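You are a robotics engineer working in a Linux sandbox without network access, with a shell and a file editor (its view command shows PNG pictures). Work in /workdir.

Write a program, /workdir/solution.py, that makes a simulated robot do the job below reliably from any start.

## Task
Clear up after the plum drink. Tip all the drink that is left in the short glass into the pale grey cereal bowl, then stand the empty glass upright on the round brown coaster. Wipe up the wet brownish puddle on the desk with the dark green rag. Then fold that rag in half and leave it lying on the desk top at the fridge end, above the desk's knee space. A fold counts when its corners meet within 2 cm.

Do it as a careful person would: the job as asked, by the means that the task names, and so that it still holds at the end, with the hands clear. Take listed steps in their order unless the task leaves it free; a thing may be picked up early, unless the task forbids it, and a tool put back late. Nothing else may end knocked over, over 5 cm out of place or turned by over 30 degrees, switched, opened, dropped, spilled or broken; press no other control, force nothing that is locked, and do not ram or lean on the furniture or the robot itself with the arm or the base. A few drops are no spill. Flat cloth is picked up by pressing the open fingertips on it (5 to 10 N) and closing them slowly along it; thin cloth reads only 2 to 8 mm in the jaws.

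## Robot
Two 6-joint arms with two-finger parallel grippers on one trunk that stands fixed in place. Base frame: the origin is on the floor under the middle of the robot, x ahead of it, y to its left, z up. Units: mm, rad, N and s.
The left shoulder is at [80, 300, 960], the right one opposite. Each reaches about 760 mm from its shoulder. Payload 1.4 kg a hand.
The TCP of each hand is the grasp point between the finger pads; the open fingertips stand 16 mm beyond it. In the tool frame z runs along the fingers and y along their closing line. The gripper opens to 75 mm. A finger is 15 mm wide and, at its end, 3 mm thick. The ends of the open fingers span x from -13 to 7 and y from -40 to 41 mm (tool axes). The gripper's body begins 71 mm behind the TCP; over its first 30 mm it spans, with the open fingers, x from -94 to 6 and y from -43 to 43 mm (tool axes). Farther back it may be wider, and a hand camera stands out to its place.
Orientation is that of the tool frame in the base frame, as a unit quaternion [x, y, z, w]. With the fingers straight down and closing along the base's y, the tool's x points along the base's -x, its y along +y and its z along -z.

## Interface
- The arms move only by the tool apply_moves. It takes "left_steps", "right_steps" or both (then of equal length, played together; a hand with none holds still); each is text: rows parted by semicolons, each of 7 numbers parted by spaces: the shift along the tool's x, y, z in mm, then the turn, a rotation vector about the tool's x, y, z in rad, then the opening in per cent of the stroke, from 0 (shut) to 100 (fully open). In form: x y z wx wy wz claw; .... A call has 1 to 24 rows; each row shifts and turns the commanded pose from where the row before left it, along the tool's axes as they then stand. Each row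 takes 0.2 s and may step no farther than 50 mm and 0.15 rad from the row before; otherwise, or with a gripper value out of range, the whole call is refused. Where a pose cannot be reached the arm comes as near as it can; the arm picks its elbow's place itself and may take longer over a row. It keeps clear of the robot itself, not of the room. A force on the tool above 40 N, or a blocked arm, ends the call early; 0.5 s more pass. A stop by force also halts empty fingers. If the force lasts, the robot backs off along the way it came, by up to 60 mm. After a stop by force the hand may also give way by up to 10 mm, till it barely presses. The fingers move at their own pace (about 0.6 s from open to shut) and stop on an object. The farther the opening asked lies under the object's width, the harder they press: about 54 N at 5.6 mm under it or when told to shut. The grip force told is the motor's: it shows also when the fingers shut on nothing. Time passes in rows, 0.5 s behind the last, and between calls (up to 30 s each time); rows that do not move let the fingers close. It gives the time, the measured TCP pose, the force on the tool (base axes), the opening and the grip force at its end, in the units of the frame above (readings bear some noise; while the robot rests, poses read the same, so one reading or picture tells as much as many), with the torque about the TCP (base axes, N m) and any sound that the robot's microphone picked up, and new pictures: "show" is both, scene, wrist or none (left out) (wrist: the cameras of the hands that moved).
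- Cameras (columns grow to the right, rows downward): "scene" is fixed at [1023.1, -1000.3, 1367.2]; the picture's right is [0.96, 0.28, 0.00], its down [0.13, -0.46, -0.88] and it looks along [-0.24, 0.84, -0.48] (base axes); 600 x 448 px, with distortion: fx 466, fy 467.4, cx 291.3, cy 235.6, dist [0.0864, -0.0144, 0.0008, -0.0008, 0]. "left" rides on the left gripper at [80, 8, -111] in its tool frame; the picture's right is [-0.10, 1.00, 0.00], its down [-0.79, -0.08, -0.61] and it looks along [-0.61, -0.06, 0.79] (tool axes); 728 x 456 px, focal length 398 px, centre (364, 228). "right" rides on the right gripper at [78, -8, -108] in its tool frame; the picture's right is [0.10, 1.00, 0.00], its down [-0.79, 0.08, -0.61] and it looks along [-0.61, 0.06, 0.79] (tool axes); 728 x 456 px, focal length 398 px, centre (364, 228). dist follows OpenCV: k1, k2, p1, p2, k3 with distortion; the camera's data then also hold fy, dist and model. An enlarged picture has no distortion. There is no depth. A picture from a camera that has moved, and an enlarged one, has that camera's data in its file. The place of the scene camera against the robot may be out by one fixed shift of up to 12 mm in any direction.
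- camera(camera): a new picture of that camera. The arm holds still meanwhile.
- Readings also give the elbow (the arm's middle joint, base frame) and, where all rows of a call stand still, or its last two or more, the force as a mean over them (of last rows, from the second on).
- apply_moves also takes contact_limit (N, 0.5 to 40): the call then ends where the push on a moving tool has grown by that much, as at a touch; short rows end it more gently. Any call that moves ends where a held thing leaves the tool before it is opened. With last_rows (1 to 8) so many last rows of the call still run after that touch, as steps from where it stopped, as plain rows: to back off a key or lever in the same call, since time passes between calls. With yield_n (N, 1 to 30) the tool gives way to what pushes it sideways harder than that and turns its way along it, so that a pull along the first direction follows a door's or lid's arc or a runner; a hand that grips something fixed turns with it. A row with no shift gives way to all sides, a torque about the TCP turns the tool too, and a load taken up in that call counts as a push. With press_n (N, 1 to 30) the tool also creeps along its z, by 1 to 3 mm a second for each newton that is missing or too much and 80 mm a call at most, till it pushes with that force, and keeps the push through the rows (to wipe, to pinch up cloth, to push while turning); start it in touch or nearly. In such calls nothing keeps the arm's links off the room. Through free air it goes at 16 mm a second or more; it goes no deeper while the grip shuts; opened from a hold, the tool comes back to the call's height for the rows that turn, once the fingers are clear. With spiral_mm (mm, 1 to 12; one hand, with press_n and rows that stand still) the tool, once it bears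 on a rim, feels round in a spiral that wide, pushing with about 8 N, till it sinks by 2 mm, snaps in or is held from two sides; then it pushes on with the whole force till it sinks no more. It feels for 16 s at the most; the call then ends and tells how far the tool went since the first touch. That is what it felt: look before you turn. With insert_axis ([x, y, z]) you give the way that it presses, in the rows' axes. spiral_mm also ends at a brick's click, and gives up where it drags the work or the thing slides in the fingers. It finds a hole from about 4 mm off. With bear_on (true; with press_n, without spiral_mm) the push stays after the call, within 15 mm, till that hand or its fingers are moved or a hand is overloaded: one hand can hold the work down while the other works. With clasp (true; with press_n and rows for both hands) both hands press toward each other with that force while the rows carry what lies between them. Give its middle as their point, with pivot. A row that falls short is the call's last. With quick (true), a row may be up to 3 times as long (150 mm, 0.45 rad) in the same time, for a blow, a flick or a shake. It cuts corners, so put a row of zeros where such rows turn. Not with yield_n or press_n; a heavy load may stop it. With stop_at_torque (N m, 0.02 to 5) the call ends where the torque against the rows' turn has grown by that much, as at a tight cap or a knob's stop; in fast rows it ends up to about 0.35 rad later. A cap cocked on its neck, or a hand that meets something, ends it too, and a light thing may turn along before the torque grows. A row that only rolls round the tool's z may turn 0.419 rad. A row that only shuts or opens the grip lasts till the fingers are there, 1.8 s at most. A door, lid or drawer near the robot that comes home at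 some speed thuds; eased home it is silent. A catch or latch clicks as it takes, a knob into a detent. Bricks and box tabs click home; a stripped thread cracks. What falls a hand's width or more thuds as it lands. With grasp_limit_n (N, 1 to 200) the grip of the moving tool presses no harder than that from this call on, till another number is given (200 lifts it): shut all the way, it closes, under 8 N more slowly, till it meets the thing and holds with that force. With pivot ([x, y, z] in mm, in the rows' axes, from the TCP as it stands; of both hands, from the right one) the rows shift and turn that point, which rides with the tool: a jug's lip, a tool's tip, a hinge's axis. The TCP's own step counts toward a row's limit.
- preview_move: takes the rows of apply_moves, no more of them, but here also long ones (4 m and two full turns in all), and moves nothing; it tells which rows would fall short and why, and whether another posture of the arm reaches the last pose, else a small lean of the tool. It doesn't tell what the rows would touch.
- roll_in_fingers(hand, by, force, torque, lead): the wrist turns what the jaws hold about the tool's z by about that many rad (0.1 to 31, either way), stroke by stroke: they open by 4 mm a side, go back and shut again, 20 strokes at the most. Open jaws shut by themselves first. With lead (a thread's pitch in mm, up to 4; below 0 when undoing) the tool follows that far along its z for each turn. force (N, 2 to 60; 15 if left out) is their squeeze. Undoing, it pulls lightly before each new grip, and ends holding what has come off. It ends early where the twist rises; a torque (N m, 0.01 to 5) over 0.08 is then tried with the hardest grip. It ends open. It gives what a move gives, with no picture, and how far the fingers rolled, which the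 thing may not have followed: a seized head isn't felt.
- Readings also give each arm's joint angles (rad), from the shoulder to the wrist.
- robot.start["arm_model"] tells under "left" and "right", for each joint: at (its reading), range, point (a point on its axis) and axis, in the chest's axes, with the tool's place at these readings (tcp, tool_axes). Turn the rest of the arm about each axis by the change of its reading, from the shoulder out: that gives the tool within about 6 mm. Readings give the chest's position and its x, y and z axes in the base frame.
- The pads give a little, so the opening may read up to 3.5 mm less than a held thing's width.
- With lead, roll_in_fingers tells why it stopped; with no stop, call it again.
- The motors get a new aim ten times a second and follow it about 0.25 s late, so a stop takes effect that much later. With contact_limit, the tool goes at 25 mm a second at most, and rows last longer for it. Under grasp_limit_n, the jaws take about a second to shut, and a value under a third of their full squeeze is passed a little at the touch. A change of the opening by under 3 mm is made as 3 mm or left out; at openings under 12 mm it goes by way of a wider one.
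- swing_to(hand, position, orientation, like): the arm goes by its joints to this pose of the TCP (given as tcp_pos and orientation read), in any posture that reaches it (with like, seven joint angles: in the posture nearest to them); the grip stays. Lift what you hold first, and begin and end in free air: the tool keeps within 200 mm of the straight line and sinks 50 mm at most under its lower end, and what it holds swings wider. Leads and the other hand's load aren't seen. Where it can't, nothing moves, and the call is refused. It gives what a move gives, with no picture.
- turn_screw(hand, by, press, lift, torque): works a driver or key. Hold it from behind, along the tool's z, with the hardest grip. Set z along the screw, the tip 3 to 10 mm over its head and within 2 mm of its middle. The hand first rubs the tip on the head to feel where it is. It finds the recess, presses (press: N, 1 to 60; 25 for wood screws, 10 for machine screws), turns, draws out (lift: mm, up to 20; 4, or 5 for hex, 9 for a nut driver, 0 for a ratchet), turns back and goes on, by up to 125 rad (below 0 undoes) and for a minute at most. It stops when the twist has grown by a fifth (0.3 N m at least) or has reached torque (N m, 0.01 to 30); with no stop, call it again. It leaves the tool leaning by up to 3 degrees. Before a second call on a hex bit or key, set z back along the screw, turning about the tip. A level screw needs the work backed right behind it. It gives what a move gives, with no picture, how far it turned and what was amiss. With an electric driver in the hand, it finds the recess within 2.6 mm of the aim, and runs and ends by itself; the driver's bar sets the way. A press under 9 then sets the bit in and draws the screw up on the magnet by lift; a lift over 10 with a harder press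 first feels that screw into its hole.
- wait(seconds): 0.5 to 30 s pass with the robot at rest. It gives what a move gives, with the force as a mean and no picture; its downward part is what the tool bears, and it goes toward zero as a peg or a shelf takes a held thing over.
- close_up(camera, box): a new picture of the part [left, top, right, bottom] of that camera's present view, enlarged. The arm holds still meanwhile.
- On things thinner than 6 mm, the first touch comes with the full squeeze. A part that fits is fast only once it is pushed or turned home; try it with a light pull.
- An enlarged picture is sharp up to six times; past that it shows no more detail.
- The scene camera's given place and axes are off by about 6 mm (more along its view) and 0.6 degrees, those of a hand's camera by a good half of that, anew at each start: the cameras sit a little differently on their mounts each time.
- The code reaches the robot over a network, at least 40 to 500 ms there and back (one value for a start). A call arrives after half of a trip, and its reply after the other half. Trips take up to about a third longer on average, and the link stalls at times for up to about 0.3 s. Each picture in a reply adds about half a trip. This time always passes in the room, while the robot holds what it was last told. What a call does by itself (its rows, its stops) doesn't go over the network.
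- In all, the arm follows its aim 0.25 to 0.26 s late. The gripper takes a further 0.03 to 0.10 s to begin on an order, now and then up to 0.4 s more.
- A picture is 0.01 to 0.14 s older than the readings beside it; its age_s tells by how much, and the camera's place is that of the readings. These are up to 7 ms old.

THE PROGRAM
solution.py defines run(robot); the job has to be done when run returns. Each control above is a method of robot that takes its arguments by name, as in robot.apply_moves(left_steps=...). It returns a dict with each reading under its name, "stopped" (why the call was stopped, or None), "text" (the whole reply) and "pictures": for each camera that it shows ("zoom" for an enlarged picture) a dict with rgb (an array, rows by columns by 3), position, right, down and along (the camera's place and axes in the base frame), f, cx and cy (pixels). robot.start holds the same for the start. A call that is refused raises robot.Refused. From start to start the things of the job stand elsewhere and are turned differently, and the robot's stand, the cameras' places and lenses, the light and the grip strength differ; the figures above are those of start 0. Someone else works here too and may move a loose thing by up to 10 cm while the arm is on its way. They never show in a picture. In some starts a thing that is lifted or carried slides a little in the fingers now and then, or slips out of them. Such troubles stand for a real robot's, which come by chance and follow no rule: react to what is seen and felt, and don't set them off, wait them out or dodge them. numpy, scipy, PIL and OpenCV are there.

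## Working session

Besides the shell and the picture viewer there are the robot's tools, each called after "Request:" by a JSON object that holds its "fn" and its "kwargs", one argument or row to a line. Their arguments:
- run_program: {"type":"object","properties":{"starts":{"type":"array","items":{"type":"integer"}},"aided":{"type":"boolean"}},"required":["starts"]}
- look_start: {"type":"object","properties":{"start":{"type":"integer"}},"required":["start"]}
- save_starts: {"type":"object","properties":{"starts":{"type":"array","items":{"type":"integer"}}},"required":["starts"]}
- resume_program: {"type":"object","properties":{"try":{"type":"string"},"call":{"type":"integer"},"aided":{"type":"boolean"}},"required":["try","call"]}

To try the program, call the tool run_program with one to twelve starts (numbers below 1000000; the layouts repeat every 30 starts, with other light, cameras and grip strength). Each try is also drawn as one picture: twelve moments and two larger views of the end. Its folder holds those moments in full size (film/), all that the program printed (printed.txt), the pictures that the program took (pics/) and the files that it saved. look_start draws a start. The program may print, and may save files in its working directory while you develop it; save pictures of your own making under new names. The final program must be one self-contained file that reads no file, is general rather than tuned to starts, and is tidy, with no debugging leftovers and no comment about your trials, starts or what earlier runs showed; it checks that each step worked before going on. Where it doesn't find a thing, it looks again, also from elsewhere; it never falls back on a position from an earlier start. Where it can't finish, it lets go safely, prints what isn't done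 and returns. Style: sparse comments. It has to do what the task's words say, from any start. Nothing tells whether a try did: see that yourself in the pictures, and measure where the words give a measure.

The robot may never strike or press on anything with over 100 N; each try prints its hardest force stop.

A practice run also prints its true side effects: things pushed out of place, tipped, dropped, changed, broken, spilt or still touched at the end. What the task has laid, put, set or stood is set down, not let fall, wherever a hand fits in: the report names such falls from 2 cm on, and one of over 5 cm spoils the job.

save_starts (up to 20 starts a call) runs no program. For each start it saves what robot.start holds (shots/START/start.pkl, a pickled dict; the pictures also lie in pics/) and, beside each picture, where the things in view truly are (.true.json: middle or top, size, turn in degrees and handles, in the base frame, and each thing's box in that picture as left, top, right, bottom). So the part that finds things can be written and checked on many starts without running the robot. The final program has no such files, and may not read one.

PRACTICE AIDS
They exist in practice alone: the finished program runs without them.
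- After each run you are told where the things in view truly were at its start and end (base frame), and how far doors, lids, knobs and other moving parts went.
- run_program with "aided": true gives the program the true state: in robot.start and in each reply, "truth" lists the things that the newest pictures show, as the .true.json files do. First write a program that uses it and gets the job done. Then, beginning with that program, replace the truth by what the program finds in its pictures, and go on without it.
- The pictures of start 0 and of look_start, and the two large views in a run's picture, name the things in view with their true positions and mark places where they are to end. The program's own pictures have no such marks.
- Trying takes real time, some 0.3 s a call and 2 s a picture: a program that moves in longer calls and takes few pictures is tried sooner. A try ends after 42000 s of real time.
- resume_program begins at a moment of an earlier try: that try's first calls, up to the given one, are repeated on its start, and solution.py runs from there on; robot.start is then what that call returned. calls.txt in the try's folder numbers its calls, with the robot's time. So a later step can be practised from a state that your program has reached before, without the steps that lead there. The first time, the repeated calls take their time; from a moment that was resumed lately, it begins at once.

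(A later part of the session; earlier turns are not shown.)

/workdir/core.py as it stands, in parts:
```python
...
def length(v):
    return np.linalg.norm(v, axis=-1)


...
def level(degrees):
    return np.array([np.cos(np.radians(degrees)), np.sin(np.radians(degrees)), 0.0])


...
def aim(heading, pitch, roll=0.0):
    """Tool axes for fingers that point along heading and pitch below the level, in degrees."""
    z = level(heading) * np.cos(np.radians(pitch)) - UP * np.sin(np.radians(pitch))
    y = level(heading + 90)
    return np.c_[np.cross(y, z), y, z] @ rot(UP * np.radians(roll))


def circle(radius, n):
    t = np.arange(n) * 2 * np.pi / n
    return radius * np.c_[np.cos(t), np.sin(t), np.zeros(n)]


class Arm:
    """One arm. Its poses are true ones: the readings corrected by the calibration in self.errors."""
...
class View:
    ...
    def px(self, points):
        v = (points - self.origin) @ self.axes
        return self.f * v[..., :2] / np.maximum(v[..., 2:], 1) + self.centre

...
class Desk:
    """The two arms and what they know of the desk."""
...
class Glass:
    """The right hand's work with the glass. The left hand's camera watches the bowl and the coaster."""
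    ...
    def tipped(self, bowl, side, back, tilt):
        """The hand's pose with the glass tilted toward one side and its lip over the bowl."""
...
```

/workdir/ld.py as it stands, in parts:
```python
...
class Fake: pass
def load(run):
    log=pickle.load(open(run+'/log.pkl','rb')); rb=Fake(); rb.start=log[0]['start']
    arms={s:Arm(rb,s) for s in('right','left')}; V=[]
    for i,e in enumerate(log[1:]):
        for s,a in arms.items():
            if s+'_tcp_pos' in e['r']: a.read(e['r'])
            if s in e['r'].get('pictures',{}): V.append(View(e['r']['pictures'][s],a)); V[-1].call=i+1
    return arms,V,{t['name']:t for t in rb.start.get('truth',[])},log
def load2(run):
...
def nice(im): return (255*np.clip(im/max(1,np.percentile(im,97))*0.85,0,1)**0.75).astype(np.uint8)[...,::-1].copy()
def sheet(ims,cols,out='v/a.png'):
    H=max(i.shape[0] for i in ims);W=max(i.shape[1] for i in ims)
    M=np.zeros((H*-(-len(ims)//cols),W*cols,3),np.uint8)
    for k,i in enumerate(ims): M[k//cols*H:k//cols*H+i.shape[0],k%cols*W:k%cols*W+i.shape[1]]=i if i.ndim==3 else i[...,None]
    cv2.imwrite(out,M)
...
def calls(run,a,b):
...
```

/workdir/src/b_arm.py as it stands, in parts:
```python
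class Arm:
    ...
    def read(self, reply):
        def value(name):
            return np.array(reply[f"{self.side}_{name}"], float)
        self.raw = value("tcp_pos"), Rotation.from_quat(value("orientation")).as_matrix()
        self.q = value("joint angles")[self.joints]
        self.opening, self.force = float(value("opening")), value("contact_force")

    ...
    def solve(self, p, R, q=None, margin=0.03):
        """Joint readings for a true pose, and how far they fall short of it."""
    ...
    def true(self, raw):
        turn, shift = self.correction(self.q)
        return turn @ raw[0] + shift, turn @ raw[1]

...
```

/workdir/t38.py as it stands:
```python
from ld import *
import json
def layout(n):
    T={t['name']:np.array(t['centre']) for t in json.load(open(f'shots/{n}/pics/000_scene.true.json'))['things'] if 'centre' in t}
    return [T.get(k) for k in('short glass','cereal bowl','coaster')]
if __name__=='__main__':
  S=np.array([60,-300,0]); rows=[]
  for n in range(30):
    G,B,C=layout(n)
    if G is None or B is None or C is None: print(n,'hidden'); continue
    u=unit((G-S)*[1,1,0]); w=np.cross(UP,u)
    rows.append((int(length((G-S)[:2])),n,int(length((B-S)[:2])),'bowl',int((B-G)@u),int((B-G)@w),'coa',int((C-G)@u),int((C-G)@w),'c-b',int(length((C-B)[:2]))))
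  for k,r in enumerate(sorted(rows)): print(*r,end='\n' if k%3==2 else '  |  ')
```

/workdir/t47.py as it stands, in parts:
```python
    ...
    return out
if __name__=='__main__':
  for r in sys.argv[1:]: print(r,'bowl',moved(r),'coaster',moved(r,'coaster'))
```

```bash
cd /workdir && for s in 2 3 13; do echo == $s; cut -c1-260 runs/020_start$s/notes.txt; done; python3 t38.py
```

```text
== 2
places {'bowl': [736.0, -27.0], 'coaster': [521.0, -214.0], 'glass': [790.0, -195.0], 'puddle': [558.0, 25.0]}
offset [7.9 3.1 0. ]
[22 t24] desk_edges  -> (449.2,327.6) 
[25 t43] find_place rightview glass -> [ 790.5 -194.4  780. ] score 0.80 true [ 789.9 -194.9  816. ]
[29 t48] find_drink rightview -> [ 794.3 -193.3  780. ] true [ 789.9 -194.9  816. ]
[36 t62] find_place rightview glass -> [ 740.4 -201.8  780. ] score 0.81 true [ 740.9 -201.9  816. ]
[40 t67] find_drink rightview -> [ 745.9 -201.4  780. ] true [ 740.9 -201.9  816. ]
[44 t73] take  -> None open 67.6 trim [-0.2  0.4 -5.3] mouth [-29.9  -0.   -5.2] foot [ 745.9 -201.2  780. ] full True true [ 740.9 -200.9  816. ] tilt 0
[48 t78] check_seat  -> rightview open 67.6 trim [ 5.3  0.6 27.1] mouth [-29.8   0.   -9.3] foot [ 685.1 -210.6  891.5] full True true [ 684.9 -208.9  924. ] tilt 2
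[48 t78] lift  -> None open 67.6 trim [ 5.3  0.6 27.1] mouth [-29.8   0.   -9.3] foot [ 685.1 -210.6  891.5] full True true [ 684.9 -208.9  924. ] tilt 2
[50 t82] find_place leftview bowl -> [738.2 -27.8 780. ] score 0.81 true [735.9 -26.9 814. ]
[50 t82] way_to_pour  -> (85,0,114) open 67.6 trim [ 5.3  0.6 27.1] mouth [-29.8   0.   -9.3] foot [ 685.1 -210.6  891.5] full True true [ 684.9 -208.9  924. ] tilt 2
[53 t88] check_seat  -> rightview open 67.6 trim [ 9.3  0.7 19.9] mouth [-29.    1.  -10.5] foot [754.8 -79.2 898.4] full True true [737.9 -59.9 923. ] tilt 35
[54 t88] find_place leftview bowl -> [736.2 -25.6 780. ] score 0.59 true [735.9 -26.9 814. ]
[58 t100] check_seat  -> rightview open 67.2 trim [ 9.3  0.7 19.9] mouth [-26.1   1.   -5.1] foot [667.9 -57.  899.2] full True true [664.9 -58.9 930. ] tilt 2
[58 t100] find_drink rightview -> None true [664.9 -58.9 930. ]
[58 t100] pour  -> None open 67.2 trim [ 9.3  0.7 19.9] mouth [-26.1   1.   -5.1] foot [667.9 -57.  899.2] full False true [664.9 -58.9 930. ] tilt 2
[60 t104] find_place leftview coaster -> [ 521.2 -211.8  780. ] score 0.73 true [ 520.9 -213.9  783. ]
[62 t108] check_seat  -> rightview open 67.2 trim [ 9.3  0.7 19.9] mouth [-26.    0.5  -5.6] foot [ 523.7 -212.   851.3] full False true [ 519.9 -211.9  886. ] tilt 2
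[63 t108] find_place leftview coaster -> [ 521.5 -212.1  780. ] score 0.73 true [ 520.9 -213.9  783. ]
[66 t112] check_seat  -> rightview open 67.2 trim [7.6 0.1 8.5] mouth [-25.    0.   -6.1] foot [ 520.7 -213.1  806. ] full False true [ 517.9 -212.9  842. ] tilt 1
[72 t123] find_place rightview glass -> [ 520.4 -211.9  780. ] score 0.93 true [ 520.9 -212.9  822. ]
[73 t123] find_place rightview coaster -> [ 519.4 -213.1  780. ] score 0.50 true [ 520.9 -213.9  783. ]
[73 t123] stand  -> True open 75.0 trim [0. 0. 0.] mouth [-25.    0.   -6.1] foot [ 388.1 -237.7  873.2] full False true [ 520.9 -212.9  822. ] tilt 0
[76 t128] find  -> Rag[[445, 280], [623, 305], [658, 140], [479, 109]] turn 8 w 179 d 171 own [[446, 281, 783], [449, 266, 790], [626, 300, 790], [625, 303, 783]] gaps 17 8 open 0.53 top 793.0
[86 t154] wet  -> [] 
[88 t158] find  -> Rag[[457, 274], [637, 293], [654, 116], [482, 103]] turn 6 w 180 d 175 own [[459, 273, 783], [461, 257, 790], [639, 278, 790], [638, 280, 783]] gaps 18 7 open 0.52 top 793.0
[96 t173] find  -> Rag[[480, 223], [652, 208], [649, 36], [471, 50]] turn -5 w 173 d 172 own [[481, 222, 783], [480, 207, 790], [651, 198, 790], [651, 201, 783]] gaps 17 8 open 0.51 top 800.0
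[106 t189] find  -> Rag[[475, 217], [647, 204], [651, 35], [471, 45]] turn -4 w 173 d 169 own [[477, 216, 783], [477, 201, 790], [648, 199, 790], [648, 202, 783]] gaps 17 8 open 0.51 top 801.0
[116 t204] find  -> Rag[[473, 213], [644, 205], [652, 36], [472, 42]] turn -3 w 171 d 170 own [[475, 212, 783], [475, 197, 790], [646, 199, 790], [646, 202, 783]] gaps 17 8 open 0.51 top 801.0
[118 t208] top_corners  -> [[481.1 201.  780. ] [651.5 205.4 780. ]] own [[475, 212, 783], [475, 197, 790], [646, 199, 790], [646, 202, 783]] gaps 17 8 open 0.51 top 801.0
[121 t216] disparity  -> [ 2.7 -0.2  0. ] 
[129 t229] scoop  -> True own [[481, 222, 783], [495, 192, 791], [638, 192, 793], [657, 204, 784]] gaps 34 24 open 0.52 top 799.0 | r [496.9 191.2 793.7] o4.6 | l [639.6 191.9 789.7] o4.6
[130 t235] lay  -> None own [[478, 219, 783], [488, 52, 899], [632, 52, 904], [656, 205, 784]] gaps 204 196 open 0.53 top 907.0 | r [489.4  49.1 899.7] o4.6 | l [634.1  51.1 901.7] o4.6
[134 t243] lay  -> None own [[478, 226, 783], [485, 212, 794], [637, 203, 797], [656, 207, 784]] gaps 19 23 open 0.51 top 803.0 | r [483.4 214.8 798. ] o4.6 | l [639.  205.3 793.8] o4.6
[136 t247] turn_over  -> None own [[481, 227, 783], [481, 227, 790], [656, 211, 791], [656, 208, 783]] gaps 7 9 open 0.52 top 795.0
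[143 t260] find  -> Rag[[476, 230], [653, 216], [648, 42], [466, 70]] turn -5 w 177 d 167 own [[481, 227, 783], [481, 227, 790], [656, 211, 791], [656, 208, 783]] gaps 7 9 open 0.52 top 795.0
[145 t264] top_corners  -> [[484.4 233.5 780. ] [661.  222.3 780. ]] own [[481, 227, 783], [481, 227, 790], [656, 211, 791], [656, 208, 783]] gaps 7 9 open 0.52 top 795.0
== 3
places {'glass': [692.0, -301.0], 'bowl': [776.0, -47.0], 'coaster': [540.0, -186.0], 'puddle': [556.0, 18.0]}
offset [ 4.3 -4.4  0. ]
[22 t30] desk_edges  -> (447.6,318.4) 
[25 t49] find_place rightview glass -> [ 692.4 -300.1  780. ] score 0.81 true [ 692.3 -301.4  816. ]
[29 t54] find_drink rightview -> [ 692.1 -300.9  780. ] true [ 692.3 -301.4  816. ]
[31 t59] take  -> None open 67.7 trim [-0.   0.6 -6.9] mouth [-29.6  -0.  -10.9] foot [ 692.1 -300.7  780. ] full True true [ 692.3 -301.4  816. ] tilt 0
[35 t65] check_seat  -> rightview open 67.7 trim [ 9.5  1.8 34.9] mouth [-30.7   0.5 -11.6] foot [ 692.5 -299.7  894.5] full True true [ 693.3 -300.4  928. ] tilt 1
[35 t65] lift  -> None open 67.7 trim [ 9.5  1.8 34.9] mouth [-30.7   0.5 -11.6] foot [ 692.5 -299.7  894.5] full True true [ 693.3 -300.4  928. ] tilt 1
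[37 t69] find_place leftview bowl -> [775.9 -48.  780. ] score 0.72 true [774.3 -46.4 814. ]
[37 t69] way_to_pour  -> (90,30,120) open 67.7 trim [ 9.5  1.8 34.9] mouth [-30.7   0.5 -11.6] foot [ 692.5 -299.7  894.5] full True true [ 693.3 -300.4  928. ] tilt 1
[42 t80] check_seat  -> rightview open 67.7 trim [ 6.7 -1.5 23.1] mouth [-32.2   0.5 -11.4] foot [ 763.7 -107.3  900.8] full True true [744.3 -88.4 926. ] tilt 35
[43 t80] find_place leftview bowl -> [773.6 -45.8 780. ] score 0.58 true [774.3 -46.4 814. ]
[47 t94] check_seat  -> rightview open 67.6 trim [ 6.7 -1.5 23.1] mouth [-30.7   0.5 -11.6] foot [670.5 -85.7 909.7] full True true [670.3 -85.4 942. ] tilt 1
[47 t94] find_drink rightview -> None true [670.3 -85.4 942. ]
[47 t94] pour  -> None open 67.6 trim [ 6.7 -1.5 23.1] mouth [-30.7   0.5 -11.6] foot [670.5 -85.7 909.7] full False true [670.3 -85.4 942. ] tilt 1
[49 t98] find_place leftview coaster -> [ 542.6 -186.2  780. ] score 0.71 true [ 541.3 -186.4  783. ]
[51 t102] check_seat  -> rightview open 67.6 trim [ 6.7 -1.5 23.1] mouth [-30.7   0.5 -11.6] foot [ 542.7 -187.1  852.1] full False true [ 542.3 -187.4  889. ] tilt 0
[52 t102] find_place leftview coaster -> [ 542.3 -185.9  780. ] score 0.72 true [ 541.3 -186.4  783. ]
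[56 t108] check_seat  -> rightview open 67.6 trim [ 8.7  1.7 10.1] mouth [-29.7   0.5 -12.1] foot [ 544.7 -186.3  806.1] full False true [ 546.3 -186.4  843. ] tilt 0
[62 t121] find_place rightview glass -> [ 547.3 -186.1  780. ] score 0.91 true [ 546.3 -187.4  822. ]
[63 t121] find_place rightview coaster -> [ 539.8 -186.   780. ] score 0.53 true [ 541.3 -186.4  783. ]
[63 t121] stand  -> True open 75.0 trim [0. 0. 0.] mouth [-29.7   0.5 -12.1] foot [ 412.1 -218.5  880.6] full False true [ 546.3 -187.4  822. ] tilt 0
[66 t126] find  -> Rag[[448, 281], [627, 308], [660, 141], [481, 112]] turn 9 w 181 d 171 own [[446, 281, 783], [449, 266, 790], [626, 300, 790], [625, 303, 783]] gaps 17 8 open 0.53 top 793.0
[76 t155] wet  -> [] 
[78 t159] find  -> Rag[[459, 277], [640, 287], [651, 115], [477, 104]] turn 3 w 181 d 173 own [[457, 275, 783], [458, 259, 790], [637, 275, 790], [637, 278, 783]] gaps 17 8 open 0.51 top 793.0
[86 t176] find  -> Rag[[473, 225], [644, 225], [653, 47], [473, 52]] turn -0 w 171 d 176 own [[472, 225, 783], [472, 209, 790], [647, 209, 790], [647, 212, 783]] gaps 17 8 open 0.53 top 792.0
[95 t193] find  -> Rag[[474, 221], [648, 209], [653, 42], [472, 47]] turn -4 w 174 d 170 own [[474, 220, 783], [473, 205, 790], [647, 205, 790], [647, 208, 783]] gaps 17 8 open 0.52 top 792.0
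[97 t197] top_corners  -> [[477.8 201.5 780. ] [652.5 201.6 780. ]] own [[474, 220, 783], [473, 205, 790], [647, 205, 790], [647, 208, 783]] gaps 17 8 open 0.52 top 792.0
[100 t206] disparity  -> [ 2.2 -2.8  0. ] 
[108 t222] scoop  -> True own [[480, 226, 783], [487, 201, 790], [639, 197, 792], [656, 208, 784]] gaps 27 22 open 0.52 top 796.0 | r [493.6 192.7 792.3] o4.2 | l [638.9 194.7 786.1] o4.2
[110 t233] lay  -> None own [[472, 219, 783], [476, -74, 812], [622, -79, 810], [651, 209, 784]] gaps 294 291 open 0.93 top 824.0 | r [476.9 -84.3 811.3] o3.8 | l [620.6 -82.7 805.8] o4.2
[115 t247] lay  -> None own [[470, 222, 783], [484, 222, 789], [642, 209, 800], [649, 211, 784]] gaps 15 18 open 0.51 top 803.0 | r [483.5 217.4 795.6] o3.6 | l [642.6 209.1 793.8] o4.2
[117 t251] turn_over  -> None own [[471, 223, 783], [488, 233, 786], [662, 215, 791], [650, 211, 783]] gaps 20 15 open 0.52 top 798.0
[124 t266] find  -> Rag[[473, 238], [663, 221], [651, 56], [471, 71]] turn -5 w 191 d 166 own [[471, 223, 783], [488, 233, 786], [662, 215, 791], [650, 211, 783]] gaps 20 15 open 0.52 top 798.0
[126 t271] top_corners  -> [[493.8 243.3 780. ] [678.9 220.6 780. ]] own [[471, 223, 783], [488, 233, 786], [662, 215, 791], [650, 211, 783]] gaps 20 15 open 0.52 top 798.0
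== 13
places {'glass': [715.0, -283.0], 'coaster': [563.0, -322.0], 'bowl': [742.0, -108.0], 'puddle': [584.0, 22.0]}
offset [-16.6   0.2   0. ]
[22 t24] desk_edges  -> (474.1,324.3) 
[25 t43] find_place rightview glass -> [ 715.6 -282.4  780. ] score 0.78 true [ 715.4 -283.8  816. ]
[30 t48] find_drink rightview -> [ 714. -283.  780.] true [ 715.4 -283.8  816. ]
[35 t56] take  -> None open 67.6 trim [-0.8  2.9  2. ] mouth [-23.   -0.   -4.4] foot [ 714.  -282.6  780. ] full True true [ 715.4 -282.8  816. ] tilt 0
[39 t61] check_seat  -> rightview open 67.6 trim [11.2 -0.7 35.8] mouth [-25.1   0.5  -1.6] foot [ 703.2 -282.5  894.5] full True true [ 701.4 -281.8  928. ] tilt 1
[39 t61] lift  -> None open 67.6 trim [11.2 -0.7 35.8] mouth [-25.1   0.5  -1.6] foot [ 703.2 -282.5  894.5] full True true [ 701.4 -281.8  928. ] tilt 1
[41 t65] find_place leftview bowl -> [ 741.9 -107.1  780. ] score 0.82 true [ 741.4 -106.8  814. ]
[41 t65] way_to_pour  -> (80,0,112) open 67.6 trim [11.2 -0.7 35.8] mouth [-25.1   0.5  -1.6] foot [ 703.2 -282.5  894.5] full True true [ 701.4 -281.8  928. ] tilt 1
[45 t72] check_seat  -> rightview open 67.6 trim [10.3 -0.9 20.7] mouth [-23.    0.5  -3.8] foot [ 751.3 -162.8  899.7] full True true [ 739.4 -139.8  927. ] tilt 35
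[46 t72] find_place leftview bowl -> [ 739.8 -104.7  780. ] score 0.59 true [ 741.4 -106.8  814. ]
[50 t84] check_seat  -> rightview open 67.4 trim [10.3 -0.9 20.7] mouth [-22.5   0.   -4.1] foot [ 663.9 -129.1  904.8] full True true [ 664.4 -127.8  940. ] tilt 2
[50 t84] find_drink rightview -> None true [ 664.4 -127.8  940. ]
[50 t84] pour  -> None open 67.4 trim [10.3 -0.9 20.7] mouth [-22.5   0.   -4.1] foot [ 663.9 -129.1  904.8] full False true [ 664.4 -127.8  940. ] tilt 2
[52 t88] find_place leftview coaster -> [ 563.6 -323.3  780. ] score 0.73 true [ 562.4 -322.8  783. ]
[54 t92] check_seat  -> rightview open 67.4 trim [10.3 -0.9 20.7] mouth [-22.5   0.5  -4.1] foot [ 566.7 -322.3  852.7] full False true [ 566.4 -321.8  890. ] tilt 1
[55 t92] find_place leftview coaster -> [ 563.8 -323.1  780. ] score 0.73 true [ 562.4 -322.8  783. ]
[58 t96] check_seat  -> rightview open 67.4 trim [ 6.8 -1.7  8.6] mouth [-22.8   0.5  -3.1] foot [ 562.  -324.6  805. ] full False true [ 563.4 -324.8  843. ] tilt 1
[64 t108] find_place rightview glass -> [ 562.5 -323.4  780. ] score 0.87 true [ 562.4 -324.8  822. ]
[65 t108] find_place rightview coaster -> [ 560.7 -321.9  780. ] score 0.47 true [ 562.4 -322.8  783. ]
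[65 t108] stand  -> True open 75.0 trim [0. 0. 0.] mouth [-22.8   0.5  -3.1] foot [ 423.8 -316.2  872. ] full False true [ 562.4 -324.8  822. ] tilt 0
[68 t112] find  -> Rag[[496, 281], [674, 306], [709, 140], [529, 110]] turn 8 w 180 d 171 own [[496, 281, 783], [499, 266, 790], [676, 300, 790], [675, 303, 783]] gaps 17 8 open 0.53 top 793.0
[78 t139] wet  -> [] 
[80 t142] find  -> Rag[[507, 273], [688, 289], [707, 116], [531, 98]] turn 5 w 181 d 175 own [[507, 271, 783], [509, 255, 790], [687, 277, 790], [686, 280, 783]] gaps 18 8 open 0.52 top 793.0
[90 t159] find  -> Rag[[519, 224], [690, 215], [702, 49], [520, 49]] turn -3 w 171 d 170 own [[519, 221, 783], [519, 206, 790], [693, 208, 790], [693, 211, 783]] gaps 17 8 open 0.52 top 792.0
[98 t172] find  -> Rag[[518, 217], [696, 213], [705, 44], [521, 45]] turn -1 w 178 d 170 own [[518, 214, 783], [519, 199, 790], [694, 206, 790], [694, 209, 783]] gaps 17 8 open 0.52 top 792.0
  REACH 99 left h row 11 (row 11: the arm can't take that pose from this posture; short by 11.0 mm and 0.07 rad)
  REACH 100 left h row 1 (row 1: the arm can't take that pose from this posture; short by 17.0 mm and 0.087 rad)
[101 t176] top_corners  -> [[502.8 202.4 780. ] [679.3 209.9 780. ]] own [[518, 214, 783], [519, 199, 790], [694, 206, 790], [694, 209, 783]] gaps 17 8 open 0.52 top 792.0
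[104 t183] disparity  -> [ 2.9 -8.5  0. ] 
[112 t198] scoop  -> True own [[525, 221, 783], [538, 191, 789], [675, 192, 788], [688, 205, 784]] gaps 33 19 open 0.51 top 799.0 | r [540.3 183.9 790. ] o3.7 | l [670.9 196.2 788.1] o4.4
[114 t207] lay  -> None own [[668, 76, 783], [530, -34, 856], [666, -30, 867], [674, -19, 850]] gaps 191 22 open 0.34 top 877.0 | r [530.3 -42.3 855.4] o3.6 | l [665.  -28.6 868.8] o4.3
[119 t218] lay  -> None own [[665, 147, 783], [531, 212, 795], [676, 202, 790], [688, 214, 784]] gaps 149 18 open 0.47 top 806.0 | r [528.9 209.  797. ] o3.6 | l [673.5 209.4 791.8] o4.3
[121 t222] turn_over  -> None own [[668, 145, 783], [538, 229, 783], [705, 216, 790], [706, 217, 783]] gaps 155 7 open 0.48 top 807.0
  STOP 122 stopped in row 4 (left hand): the force on the tool passed its limit at 40 N (the readings are from after the stop); the commanded pose is now the measured one
581 7 681 bowl 77 175 coa -150 -43 c-b 316  |  592 18 708 bowl 67 257 coa -136 84 c-b 267  |  603 21 699 bowl 73 173 coa -159 14 c-b 282
606 29 683 bowl 29 248 coa -137 136 c-b 200  |  614 28 701 bowl 40 253 coa -129 60 c-b 256  |  624 14 731 bowl 73 220 coa -140 -15 c-b 317
627 15 706 bowl 34 245 coa -162 156 c-b 216  |  628 3 755 bowl 83 254 coa -150 115 c-b 271  |  631 9 663 bowl 8 175 coa -191 68 c-b 226
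631 24 726 bowl 75 165 coa -127 -65 c-b 307  |  637 4 703 bowl 48 158 coa -177 -38 c-b 299  |  642 23 742 bowl 79 172 coa -180 15 c-b 303
659 6 745 bowl 61 191 coa -151 0 c-b 285  |  662 1 727 bowl 46 162 coa -174 -68 c-b 320  |  672 13 724 bowl 30 176 coa -153 -35 c-b 280
672 16 740 bowl 38 207 coa -207 77 c-b 278  |  676 12 711 bowl 11 183 coa -194 -46 c-b 307  |  678 11 656 bowl -54 207 coa -163 -57 c-b 286
682 20 726 bowl 26 156 coa -210 7 c-b 280  |  687 19 700 bowl -19 211 coa -179 -34 c-b 292  |  695 5 677 bowl -51 211 coa -246 62 c-b 245
704 17 695 bowl -48 232 coa -245 42 c-b 273  |  706 22 739 bowl -4 232 coa -254 90 c-b 287  |  710 10 615 bowl -139 230 coa -243 -23 c-b 274
710 26 733 bowl -2 192 coa -197 22 c-b 259  |  729 2 720 bowl -29 173 coa -269 18 c-b 284  |  729 25 640 bowl -116 187 coa -237 -41 c-b 258
740 27 724 bowl -39 185 coa -250 -36 c-b 305  |  746 8 763 bowl -6 188 coa -246 17 c-b 294  |  759 0 730 bowl -51 178 coa -250 59 c-b 232
```

```bash
cd /workdir && python3 -c "
import json
d=json.load(open('shots/0/pics/000_scene.true.json'))
print([k for k in d])
for t in d['things']:
    if t['name'] in('green rag','cereal bowl','short glass') or 'pudd' in t['name'] or 'spill' in t['name']: print(t)
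print([t['name'] for t in d['things']])
for k in d:
    if k!='things': print(k,str(d[k])[:1500])
"; ls runs/020_start2; cat runs/020_start2/printed.txt
```

```text
['time_s', 'things']
{'name': 'short glass', 'centre': [819.0, -266.0, 816.0], 'size': [71.0, 71.0, 72.0], 'yaw': -33.0, 'tilt': 0, 'foot_top_z': [780.0, 852.0], 'box': [276, 269, 312, 318]}
{'name': 'cereal bowl', 'centre': [760.0, -90.0, 814.0], 'size': [150.0, 148.0, 68.0], 'yaw': -41.0, 'tilt': 0, 'foot_top_z': [780.0, 848.0], 'box': [258, 219, 323, 267]}
{'name': 'green rag', 'centre': [553.0, 209.0, 787.0], 'corners': [[658.0, 140.0, 784.0], [625.0, 303.0, 783.0], [446.0, 281.0, 783.0], [481.0, 112.0, 791.0]], 'top_z': 793.0, 'own_corners': [[446.0, 281.0, 783.0], [449.0, 266.0, 790.0], [626.0, 300.0, 790.0], [625.0, 303.0, 783.0]], 'lies_open': 0.53, 'box': [216, 183, 284, 212]}
['short glass', 'cereal bowl', 'coaster', 'green rag', 'wide desk drawer']
time_s 0.0
calls.txt
film
film.png
log.pkl
notes.txt
pics
printed.txt
solution.py
```

View /workdir/start0/pics/000_scene.png

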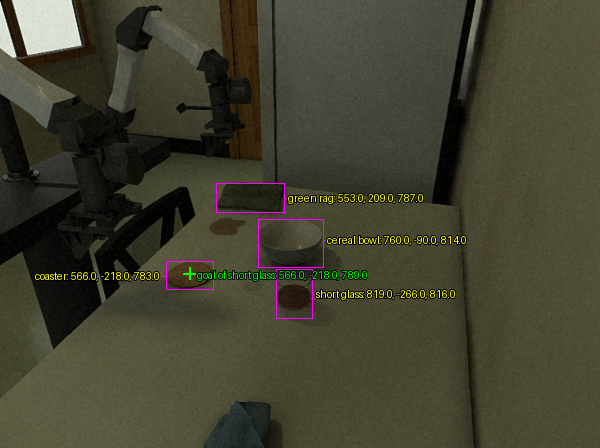

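```bash
cd /workdir && python3 - <<'E'
from ld import *
np.set_printoptions(precision=0)
for n,a,b in((2,51,58),(3,38,47),(0,54,61)):
    run=f'runs/020_start{n}'; log=pickle.load(open(run+'/log.pkl','rb'))
    print(n)
    for i in range(a,b+1):
        calls(run,i,i)
        T={t['name']:t for t in log[i]['r'].get('truth') or []}
        print('      ',{k[:6]:(T[k]['centre'],T[k].get('tilt')) for k in T if k in('short glass','cereal bowl')})
E
```

```text
2
51 r 24 t 87.3 [725.9, -69.7, 934.5] h/p 22 32 F [-1.5, -0.2, -1.0] o 67.6 56.8  []
       {'short ': ([726.0, -63.0, 934.0], 35), 'cereal': ([728.0, -30.0, 814.0], 0)}
52 r 2 t 88.3 [730.5, -69.5, 923.8] h/p 22 31 F [-6.2, -1.3, -2.4] o 67.6 57.6  []
       {'short ': ([730.0, -63.0, 923.0], 35), 'cereal': ([728.0, -30.0, 814.0], 0)}
53 camera {'camera': 'right'}
       {'short ': ([730.0, -63.0, 923.0], 35), 'cereal': ([728.0, -30.0, 814.0], 0)}
54 camera {'camera': 'left'}
       {'short ': ([730.0, -63.0, 923.0], 35), 'cereal': ([728.0, -30.0, 814.0], 0)}
55 r 24 t 94.5 [749.5, -32.4, 933.9] h/p 23 -11 F [-8.4, -4.3, 3.4] o 67.2 54.8  []
       {'short ': ([750.0, -32.0, 948.0], 116), 'cereal': ([753.0, -30.0, 814.0], 0)}
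56 r 2 t 95.5 [749.5, -32.4, 933.9] h/p 23 -11 F [-9.8, -2.7, 3.9] o 67.2 54.5  []
       {'short ': ([750.0, -32.0, 948.0], 116), 'cereal': ([753.0, -30.0, 814.0], 0)}
57 r 21 t 100.3 [651.6, -66.7, 936.7] h/p 22 35 F [6.8, 2.2, -2.0] o 67.2 54.4  []
       {'short ': ([657.0, -62.0, 930.0], 2), 'cereal': ([753.0, -30.0, 814.0], 0)}
58 camera {'camera': 'right'}
       {'short ': ([657.0, -62.0, 930.0], 2), 'cereal': ([753.0, -30.0, 814.0], 0)}
3
38 r 24 t 75.8 [730.8, -85.6, 937.5] h/p 20 31 F [5.7, 2.4, -0.4] o 67.7 57.2  []
       {'short ': ([734.0, -76.0, 953.0], 28), 'cereal': ([770.0, -42.0, 814.0], 0)}
39 r 5 t 77.7 [743.7, -88.0, 928.0] h/p 20 29 F [1.8, -0.1, -1.8] o 67.7 57.3  []
       {'short ': ([740.0, -80.0, 931.0], 36), 'cereal': ([770.0, -42.0, 814.0], 0)}
40 r 2 t 78.9 [742.9, -90.0, 930.3] h/p 20 28 F [-14.2, -4.8, -4.0] o 67.7 56.5  []
       {'short ': ([728.0, -87.0, 903.0], 35), 'cereal': ([770.0, -42.0, 814.0], 0)}
41 r 2 t 80.3 [739.9, -92.7, 921.0] h/p 21 30 F [-14.4, -3.8, -2.4] o 67.7 56.5  []
       {'short ': ([740.0, -84.0, 925.0], 35), 'cereal': ([770.0, -42.0, 814.0], 0)}
42 camera {'camera': 'right'}
       {'short ': ([740.0, -84.0, 926.0], 35), 'cereal': ([770.0, -42.0, 814.0], 0)}
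43 camera {'camera': 'left'}
       {'short ': ([740.0, -84.0, 926.0], 35), 'cereal': ([770.0, -42.0, 814.0], 0)}
44 r 24 t 87.4 [764.3, -61.4, 934.0] h/p 21 -15 F [4.5, 1.6, 1.1] o 67.6 56.5  []
       {'short ': ([757.0, -55.0, 948.0], 121), 'cereal': ([781.0, -41.0, 814.0], 0)}
45 r 3 t 88.8 [764.2, -61.4, 933.9] h/p 21 -15 F [4.1, 0.8, 0.3] o 67.6 56.1  []
       {'short ': ([756.0, -55.0, 948.0], 121), 'cereal': ([781.0, -41.0, 814.0], 0)}
46 r 21 t 93.8 [658.7, -86.4, 939.5] h/p 21 36 F [7.7, 1.8, -1.2] o 67.6 56.3  []
       {'short ': ([666.0, -81.0, 942.0], 1), 'cereal': ([781.0, -41.0, 814.0], 0)}
47 camera {'camera': 'right'}
       {'short ': ([666.0, -81.0, 942.0], 1), 'cereal': ([781.0, -41.0, 814.0], 0)}
0
54 r 1 t 99.4 [741.1, -127.7, 940.3] h/p 17 31 F [-7.4, -1.3, -2.0] o 69.0 54.0  []
       {'short ': ([750.0, -121.0, 934.0], 35), 'cereal': ([760.0, -90.0, 814.0], 0)}
55 r 2 t 100.6 [746.9, -128.0, 936.8] h/p 18 29 F [0.1, 0.6, -1.3] o 69.0 53.9  []
       {'short ': ([756.0, -121.0, 931.0], 35), 'cereal': ([760.0, -90.0, 814.0], 0)}
56 camera {'camera': 'right'}
       {'short ': ([756.0, -121.0, 931.0], 35), 'cereal': ([760.0, -90.0, 814.0], 0)}
57 camera {'camera': 'left'}
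       {'short ': ([756.0, -121.0, 930.0], 35), 'cereal': ([760.0, -90.0, 814.0], 0)}
58 r 24 t 107.3 [761.3, -94.3, 953.6] h/p 19 -18 F [-8.8, -1.1, 4.4] o 68.9 53.7  []
       {'short ': ([767.0, -84.0, 962.0], 122), 'cereal': ([769.0, -92.0, 814.0], 0)}
59 r 3 t 108.6 [761.3, -94.3, 953.6] h/p 19 -18 F [-8.8, -1.9, 4.4] o 68.9 53.5  []
       {'short ': ([767.0, -84.0, 962.0], 122), 'cereal': ([769.0, -92.0, 814.0], 0)}
60 r 21 t 113.5 [669.8, -118.4, 949.2] h/p 17 34 F [8.1, 1.9, -0.9] o 68.9 53.1  []
       {'short ': ([680.0, -115.0, 941.0], 2), 'cereal': ([770.0, -91.0, 814.0], 0)}
61 camera {'camera': 'right'}
       {'short ': ([680.0, -115.0, 941.0], 2), 'cereal': ([770.0, -91.0, 814.0], 0)}
```

View /workdir/runs/020_start2/film.png

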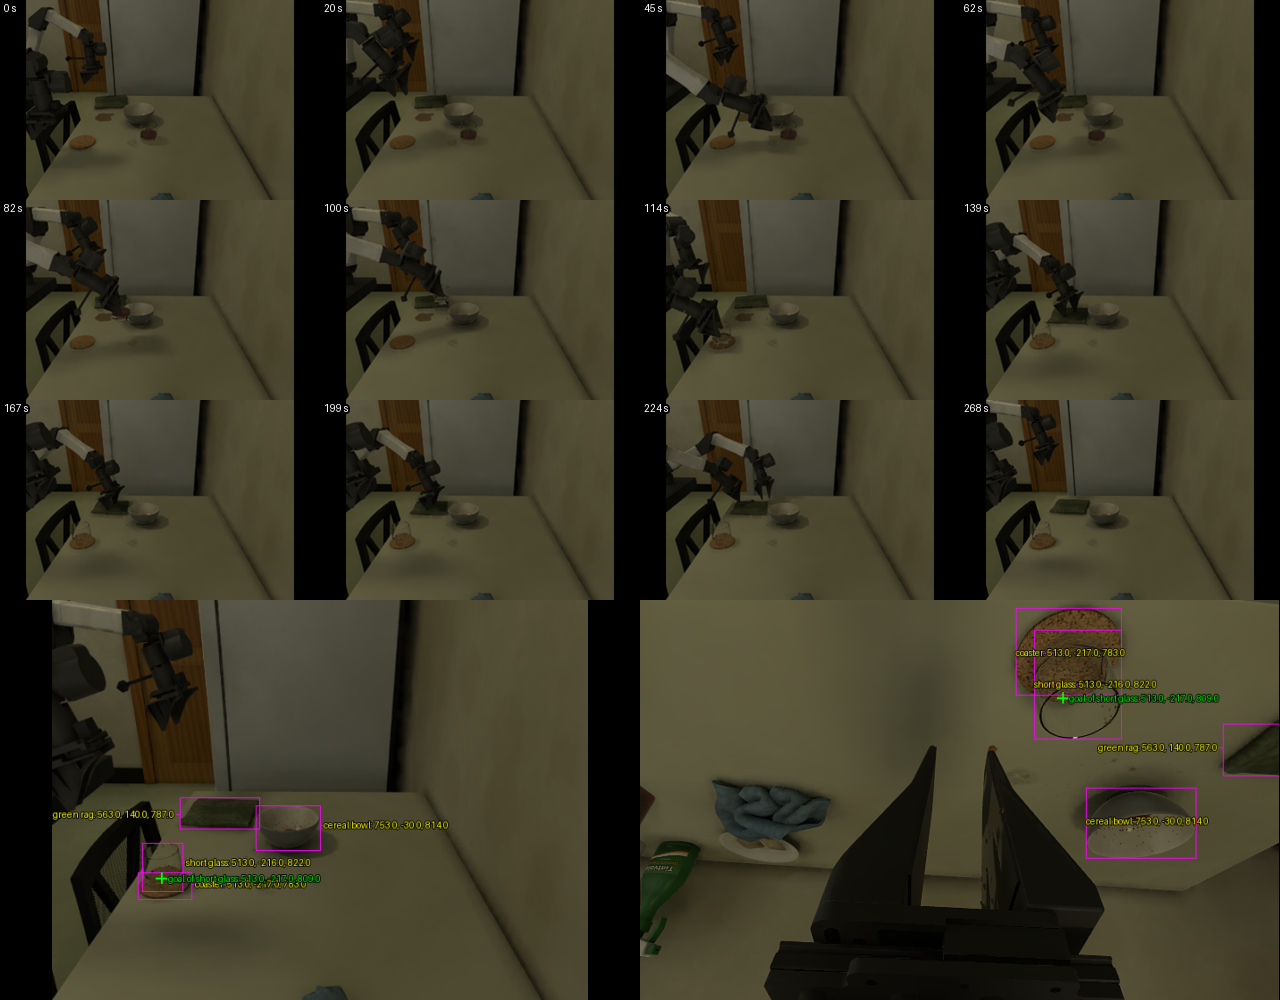

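```bash
cd /workdir && grep -n "lift\|bowl" runs/020_start10/notes.txt | cut -c1-230; python3 - <<'E'
from ld import *
np.set_printoptions(precision=2)
import glob
B=np.array([(x,y,z) for x in np.linspace(-94,6,11) for y in(-43,-20,0,20,43) for z in(-71,-86,-101)],float)
for run in sorted(glob.glob('runs/020*')+glob.glob('runs/019*')):
    log=pickle.load(open(run+'/log.pkl','rb')); rb=Fake(); rb.start=log[0]['start']; a=Arm(rb,'right'); a.errors=log[0]['errors']['right']
    b0=np.array([t for t in rb.start['truth'] if t['name']=='cereal bowl'][0]['centre'])
    for i,e in enumerate(log[1:],1):
        r=e['r']; T={t['name']:t for t in r.get('truth') or []}
        if 'right_tcp_pos' in r and T.get('short glass',{}).get('tilt',0)>100:
            a.read(r); p,R=a.pose; off=np.array(T['short glass']['centre'])-p; c=p+B@R.T+off*[0,0,0]
            b=np.array(T['cereal bowl']['centre'])
            d=np.hypot(np.maximum(length(c[:,:2]-b[:2])-75,0),np.maximum(c[:,2]-848,0))
            print(run[5:],i,'tilt',T['short glass']['tilt'],'z',p[2].round(),'low',c[:,2].min().round(),'gap',d.min().round(),B[d.argmin()],'moved',(b-b0)[:2]); break
rb=Fake(); rb.start=pickle.load(open('shots/10/start.pkl','rb')); d=Desk(rb); g=Glass(d); print(g.arm.limits)
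R=aim(0,33); g.axis=R[2]; g.mouth=np.array([-29,0,-9.])
bowl=np.array([640,-100,780.]); bowl=g.arm.shoulder+612*level(20)
for side in(55,65,75,85,95):
  q=g.arm.q
  for t in(0,35,70,100,112,120):
    q,s=g.arm.solve(*g.tipped(bowl,side,0,t),q)
    if t>100 or s>2: print(side,t,q,round(s))
E
```

```text
1:places {'glass': [752.0, -420.0], 'bowl': [651.0, -168.0], 'coaster': [507.0, -404.0], 'puddle': [542.0, -36.0]}
8:[40 t62] lift  -> None open 69.1 trim [ 7.7 -3.5 27.7] mouth [-24.9   0.   -8.3] foot [ 684.9 -407.9  891. ] full True true [ 687.5 -409.1  923. ] tilt 1
9:[42 t66] find_place leftview bowl -> [ 654.3 -169.7  780. ] score 0.68 true [ 649.5 -169.1  814. ]
019_start0 41 tilt 111 z 940.0 low 875.0 gap 43.0 [-84.  43. -71.] moved [0. 0.]
019_start2 55 tilt 113 z 947.0 low 872.0 gap 26.0 [-94.  43. -71.] moved [  1. -11.]
019_start7 47 tilt 114 z 940.0 low 861.0 gap 24.0 [-84.  43. -71.] moved [ 1. -2.]
020_start0 58 tilt 122 z 958.0 low 849.0 gap 11.0 [-94.  43. -71.] moved [ 9. -2.]
020_start13 47 tilt 114 z 945.0 low 856.0 gap 24.0 [-74.  43. -71.] moved [ 2. -2.]
020_start2 55 tilt 116 z 944.0 low 848.0 gap 14.0 [-84.  43. -71.] moved [25.  0.]
020_start3 44 tilt 121 z 947.0 low 841.0 gap 12.0 [-84.  43. -71.] moved [11.  1.]
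020_start7 48 tilt 112 z 944.0 low 862.0 gap 16.0 [-94.  43. -71.] moved [ 0. -2.]
[[-2.58 -1.54  0.03 -1.54  0.03 -2.06]
 [ 3.02  2.06  3.05  1.54  3.11  2.06]]
55 100 [ 0.4   0.74  1.79 -0.56  1.61 -2.03] 7
55 112 [ 0.4   0.8   1.87 -0.86  1.62 -2.03] 41
55 120 [ 0.41  0.87  1.9  -1.05  1.63 -2.03] 62
65 112 [ 0.41  0.87  1.88 -1.05  1.63 -2.03] 19
65 120 [ 0.41  0.95  1.88 -1.22  1.64 -2.03] 42
75 112 [ 0.41  0.96  1.86 -1.25  1.63 -2.03] 1
75 120 [ 0.42  1.03  1.83 -1.38  1.64 -2.03] 25
85 112 [ 0.41  1.06  1.81 -1.43  1.63 -1.95] 0
85 120 [ 0.42  1.13  1.76 -1.51  1.64 -2.03] 14
95 112 [ 0.41  1.16  1.72 -1.51  1.63 -1.87] 27
95 120 [ 0.42  1.24  1.67 -1.51  1.64 -2.01] 55
```

```bash
cd /workdir && cp solution.py sol_dev.py && cat > solution.py <<'E'
def run(robot):
    robot.camera(camera='left')
    robot.close_up(camera='scene',box=[190,150,370,285])
E
```

```text
(no output)
```

Request:
{"fn": "resume_program", "kwargs": {
  "try": "020_start2",
  "call": 55,
  "aided": true
}}

```text
start 2: the program ran to its end; ended at 95 s after 2 calls; force stops 0; side effects: glass tipped; glass is still touched; bowl is still touched; picture: runs/021_start2/film.png
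truly, at the start (base frame, mm): short glass middle [782.0, -198.0, 816.0], turned 110.0 degrees; cereal bowl middle [728.0, -30.0, 814.0], turned -43.0 degrees; coaster middle [513.0, -217.0, 783.0], turned 114.0 degrees; green rag middle [553.0, 209.0, 787.0], its own corners [[446.0, 281.0, 783.0], [449.0, 266.0, 790.0], [626.0, 300.0, 790.0], [625.0, 303.0, 783.0]], 53% lying open; wide desk drawer middle [652.0, -76.0, 670.0], slid to 0.0 (shut 0.0, open 340.0)
truly, at the end (base frame, mm): short glass middle [750.0, -32.0, 948.0], turned -65.0 degrees; cereal bowl middle [753.0, -30.0, 814.0], turned -49.0 degrees; coaster middle [513.0, -217.0, 783.0], turned 114.0 degrees; green rag middle [553.0, 209.0, 787.0], its own corners [[446.0, 281.0, 783.0], [449.0, 266.0, 790.0], [626.0, 300.0, 790.0], [625.0, 303.0, 783.0]], 53% lying open; desk top fridge end top [790.0, -90.0, 780.0], turned -90.0 degrees; wide desk drawer middle [652.0, -76.0, 670.0], slid to 0.0 (shut 0.0, open 340.0)
truly, parts that move: wide desk drawer slides from 0 (shut) to 340 (open) mm: 0 at the start, 0 to 0 on the way, 0 at the end; chair seat turns from 0 (shut) to 360 (open) degrees: 0 at the start, 0 to 0 on the way, 0 at the end
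```

```bash
cd /workdir && cp sol_dev.py solution.py; ls runs/021_start2/pics | tail; python3 - <<'E'
import cv2,glob,numpy as np
f=sorted(glob.glob('runs/021_start2/pics/*.png'))[-2:]
ims=[cv2.imread(x) for x in f]
ims=[(255*(i/255*1.6).clip(0,1)**.7).astype(np.uint8) for i in ims]
ims[0]=ims[0][::-1,::-1]
h=456; cv2.imwrite('v/a.png',np.hstack([cv2.resize(i,(i.shape[1]*h//i.shape[0],h)) for i in ims]))
E
```

```text
070_left.json
070_left.png
071_zoom.json
071_zoom.png
```

View /workdir/v/a.png

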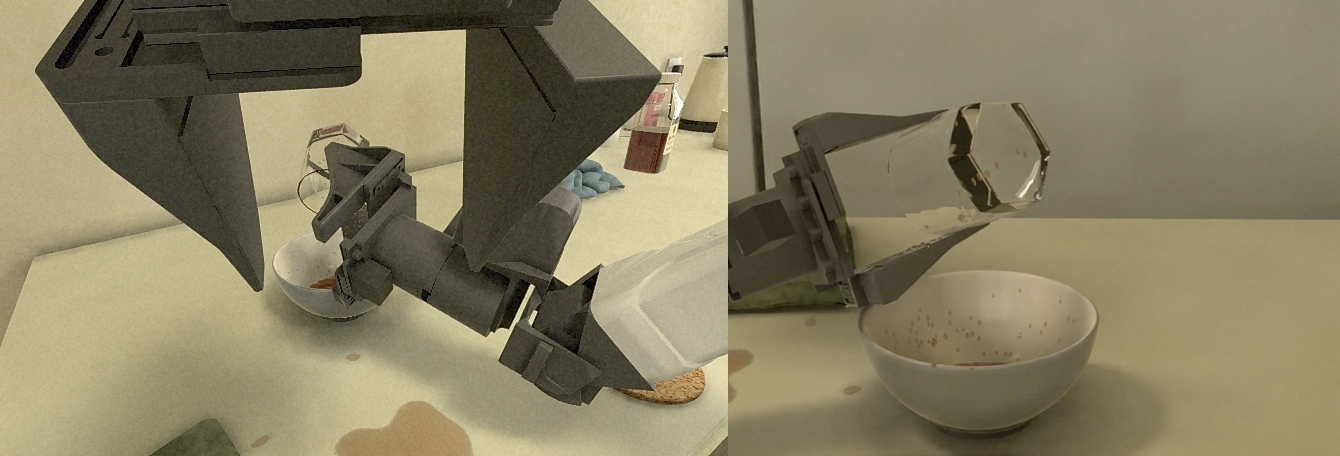

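```bash
cd /workdir && cat > t50.py <<'E'
from ld import *
def off(run):
    for l in open(run+'/notes.txt'):
        if l.startswith('offset'): return np.array([float(x) for x in l[l.index('[')+1:l.index(']')].split()])
def edgecalls(run): return [int(l[1:l.index(' ')]) for l in open(run+'/notes.txt') if ' top_corners ' in l]
if __name__=='__main__':
  ims=[]
  for n in(0,2,3):
    run=f'runs/020_start{n}'; arms,V,log=load2(run); O=off(run)
    for v in V:
        if v.call in edgecalls(run):
            c=np.array(v.T['green rag']['own_corners'])+O
            im=nice(v.rgb); im=(255*(np.clip(im/255*1.5,0,1))**.8).astype(np.uint8).copy()
            for k,p in enumerate(v.px(c)): cv2.circle(im,tuple(p.astype(int).tolist()),2,(0,0,255) if k in(0,3) else (255,255,0),-1)
            ims.append(im[::-1,::-1][180:456,:]); print(n,v.call,v.origin.round(),c.round().tolist())
  sheet(ims,2)
E
python3 t50.py
```

```text
0 111 [559. 321. 938.] [[475.0, 208.0, 783.0], [476.0, 193.0, 790.0], [652.0, 203.0, 790.0], [652.0, 206.0, 783.0]]
0 138 [565. 334. 934.] [[473.0, 204.0, 783.0], [487.0, 221.0, 783.0], [658.0, 215.0, 786.0], [649.0, 205.0, 783.0]]
2 118 [569. 317. 943.] [[483.0, 215.0, 783.0], [483.0, 200.0, 790.0], [654.0, 202.0, 790.0], [654.0, 205.0, 783.0]]
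2 145 [579. 329. 932.] [[489.0, 230.0, 783.0], [489.0, 230.0, 790.0], [664.0, 214.0, 791.0], [664.0, 211.0, 783.0]]
3 97 [572. 312. 939.] [[478.0, 216.0, 783.0], [477.0, 201.0, 790.0], [651.0, 201.0, 790.0], [651.0, 204.0, 783.0]]
3 126 [581. 328. 939.] [[475.0, 219.0, 783.0], [492.0, 229.0, 786.0], [666.0, 211.0, 791.0], [654.0, 207.0, 783.0]]
```

View /workdir/v/a.png

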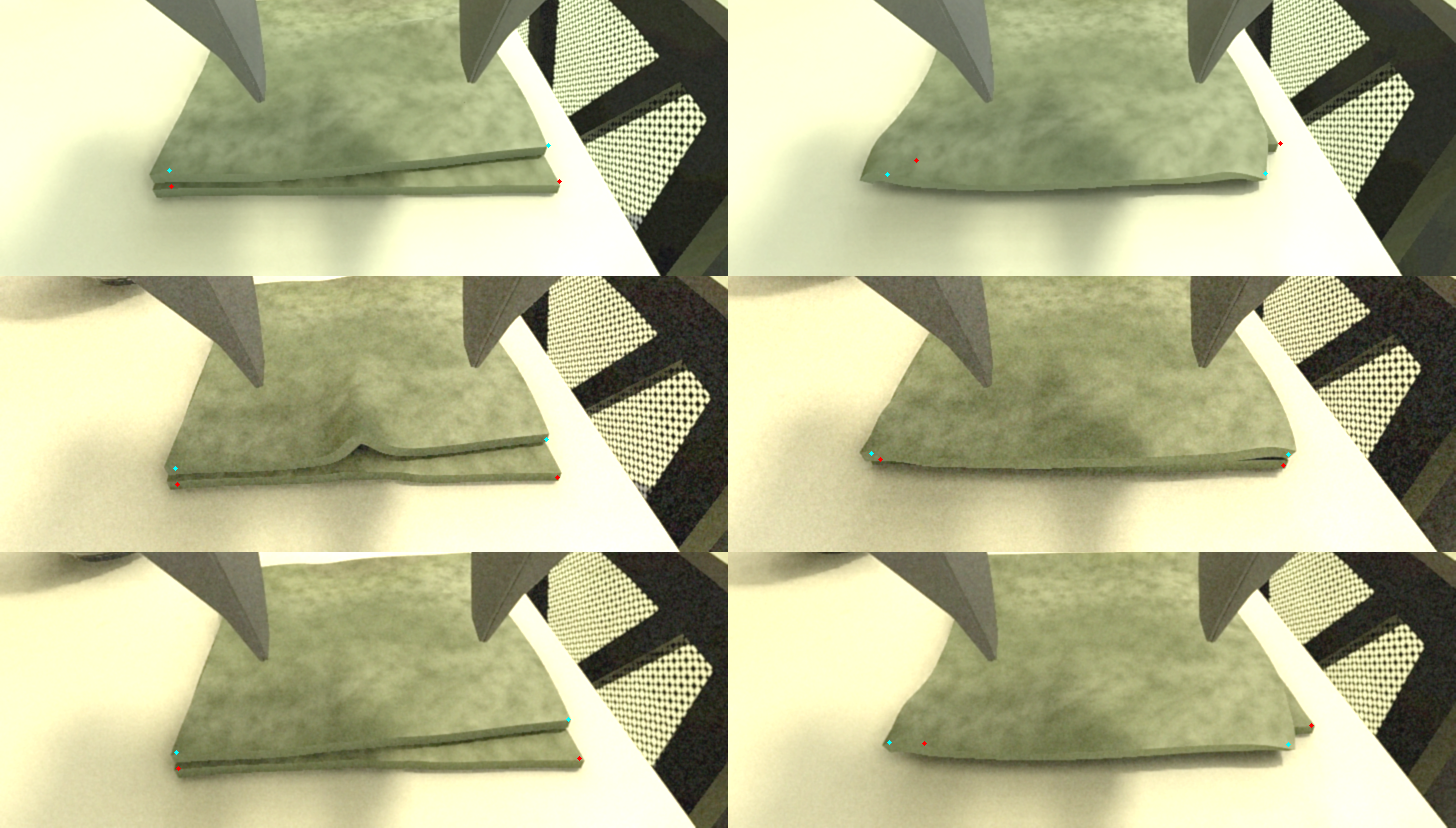

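```bash
cd /workdir && cat solution.py | head -5
```

```text
import sys; sys.path.insert(0,'/workdir')
import devrun, core, numpy as np
def run(robot):
    def tops(self,rag):
        self.edge_view(rag)
```

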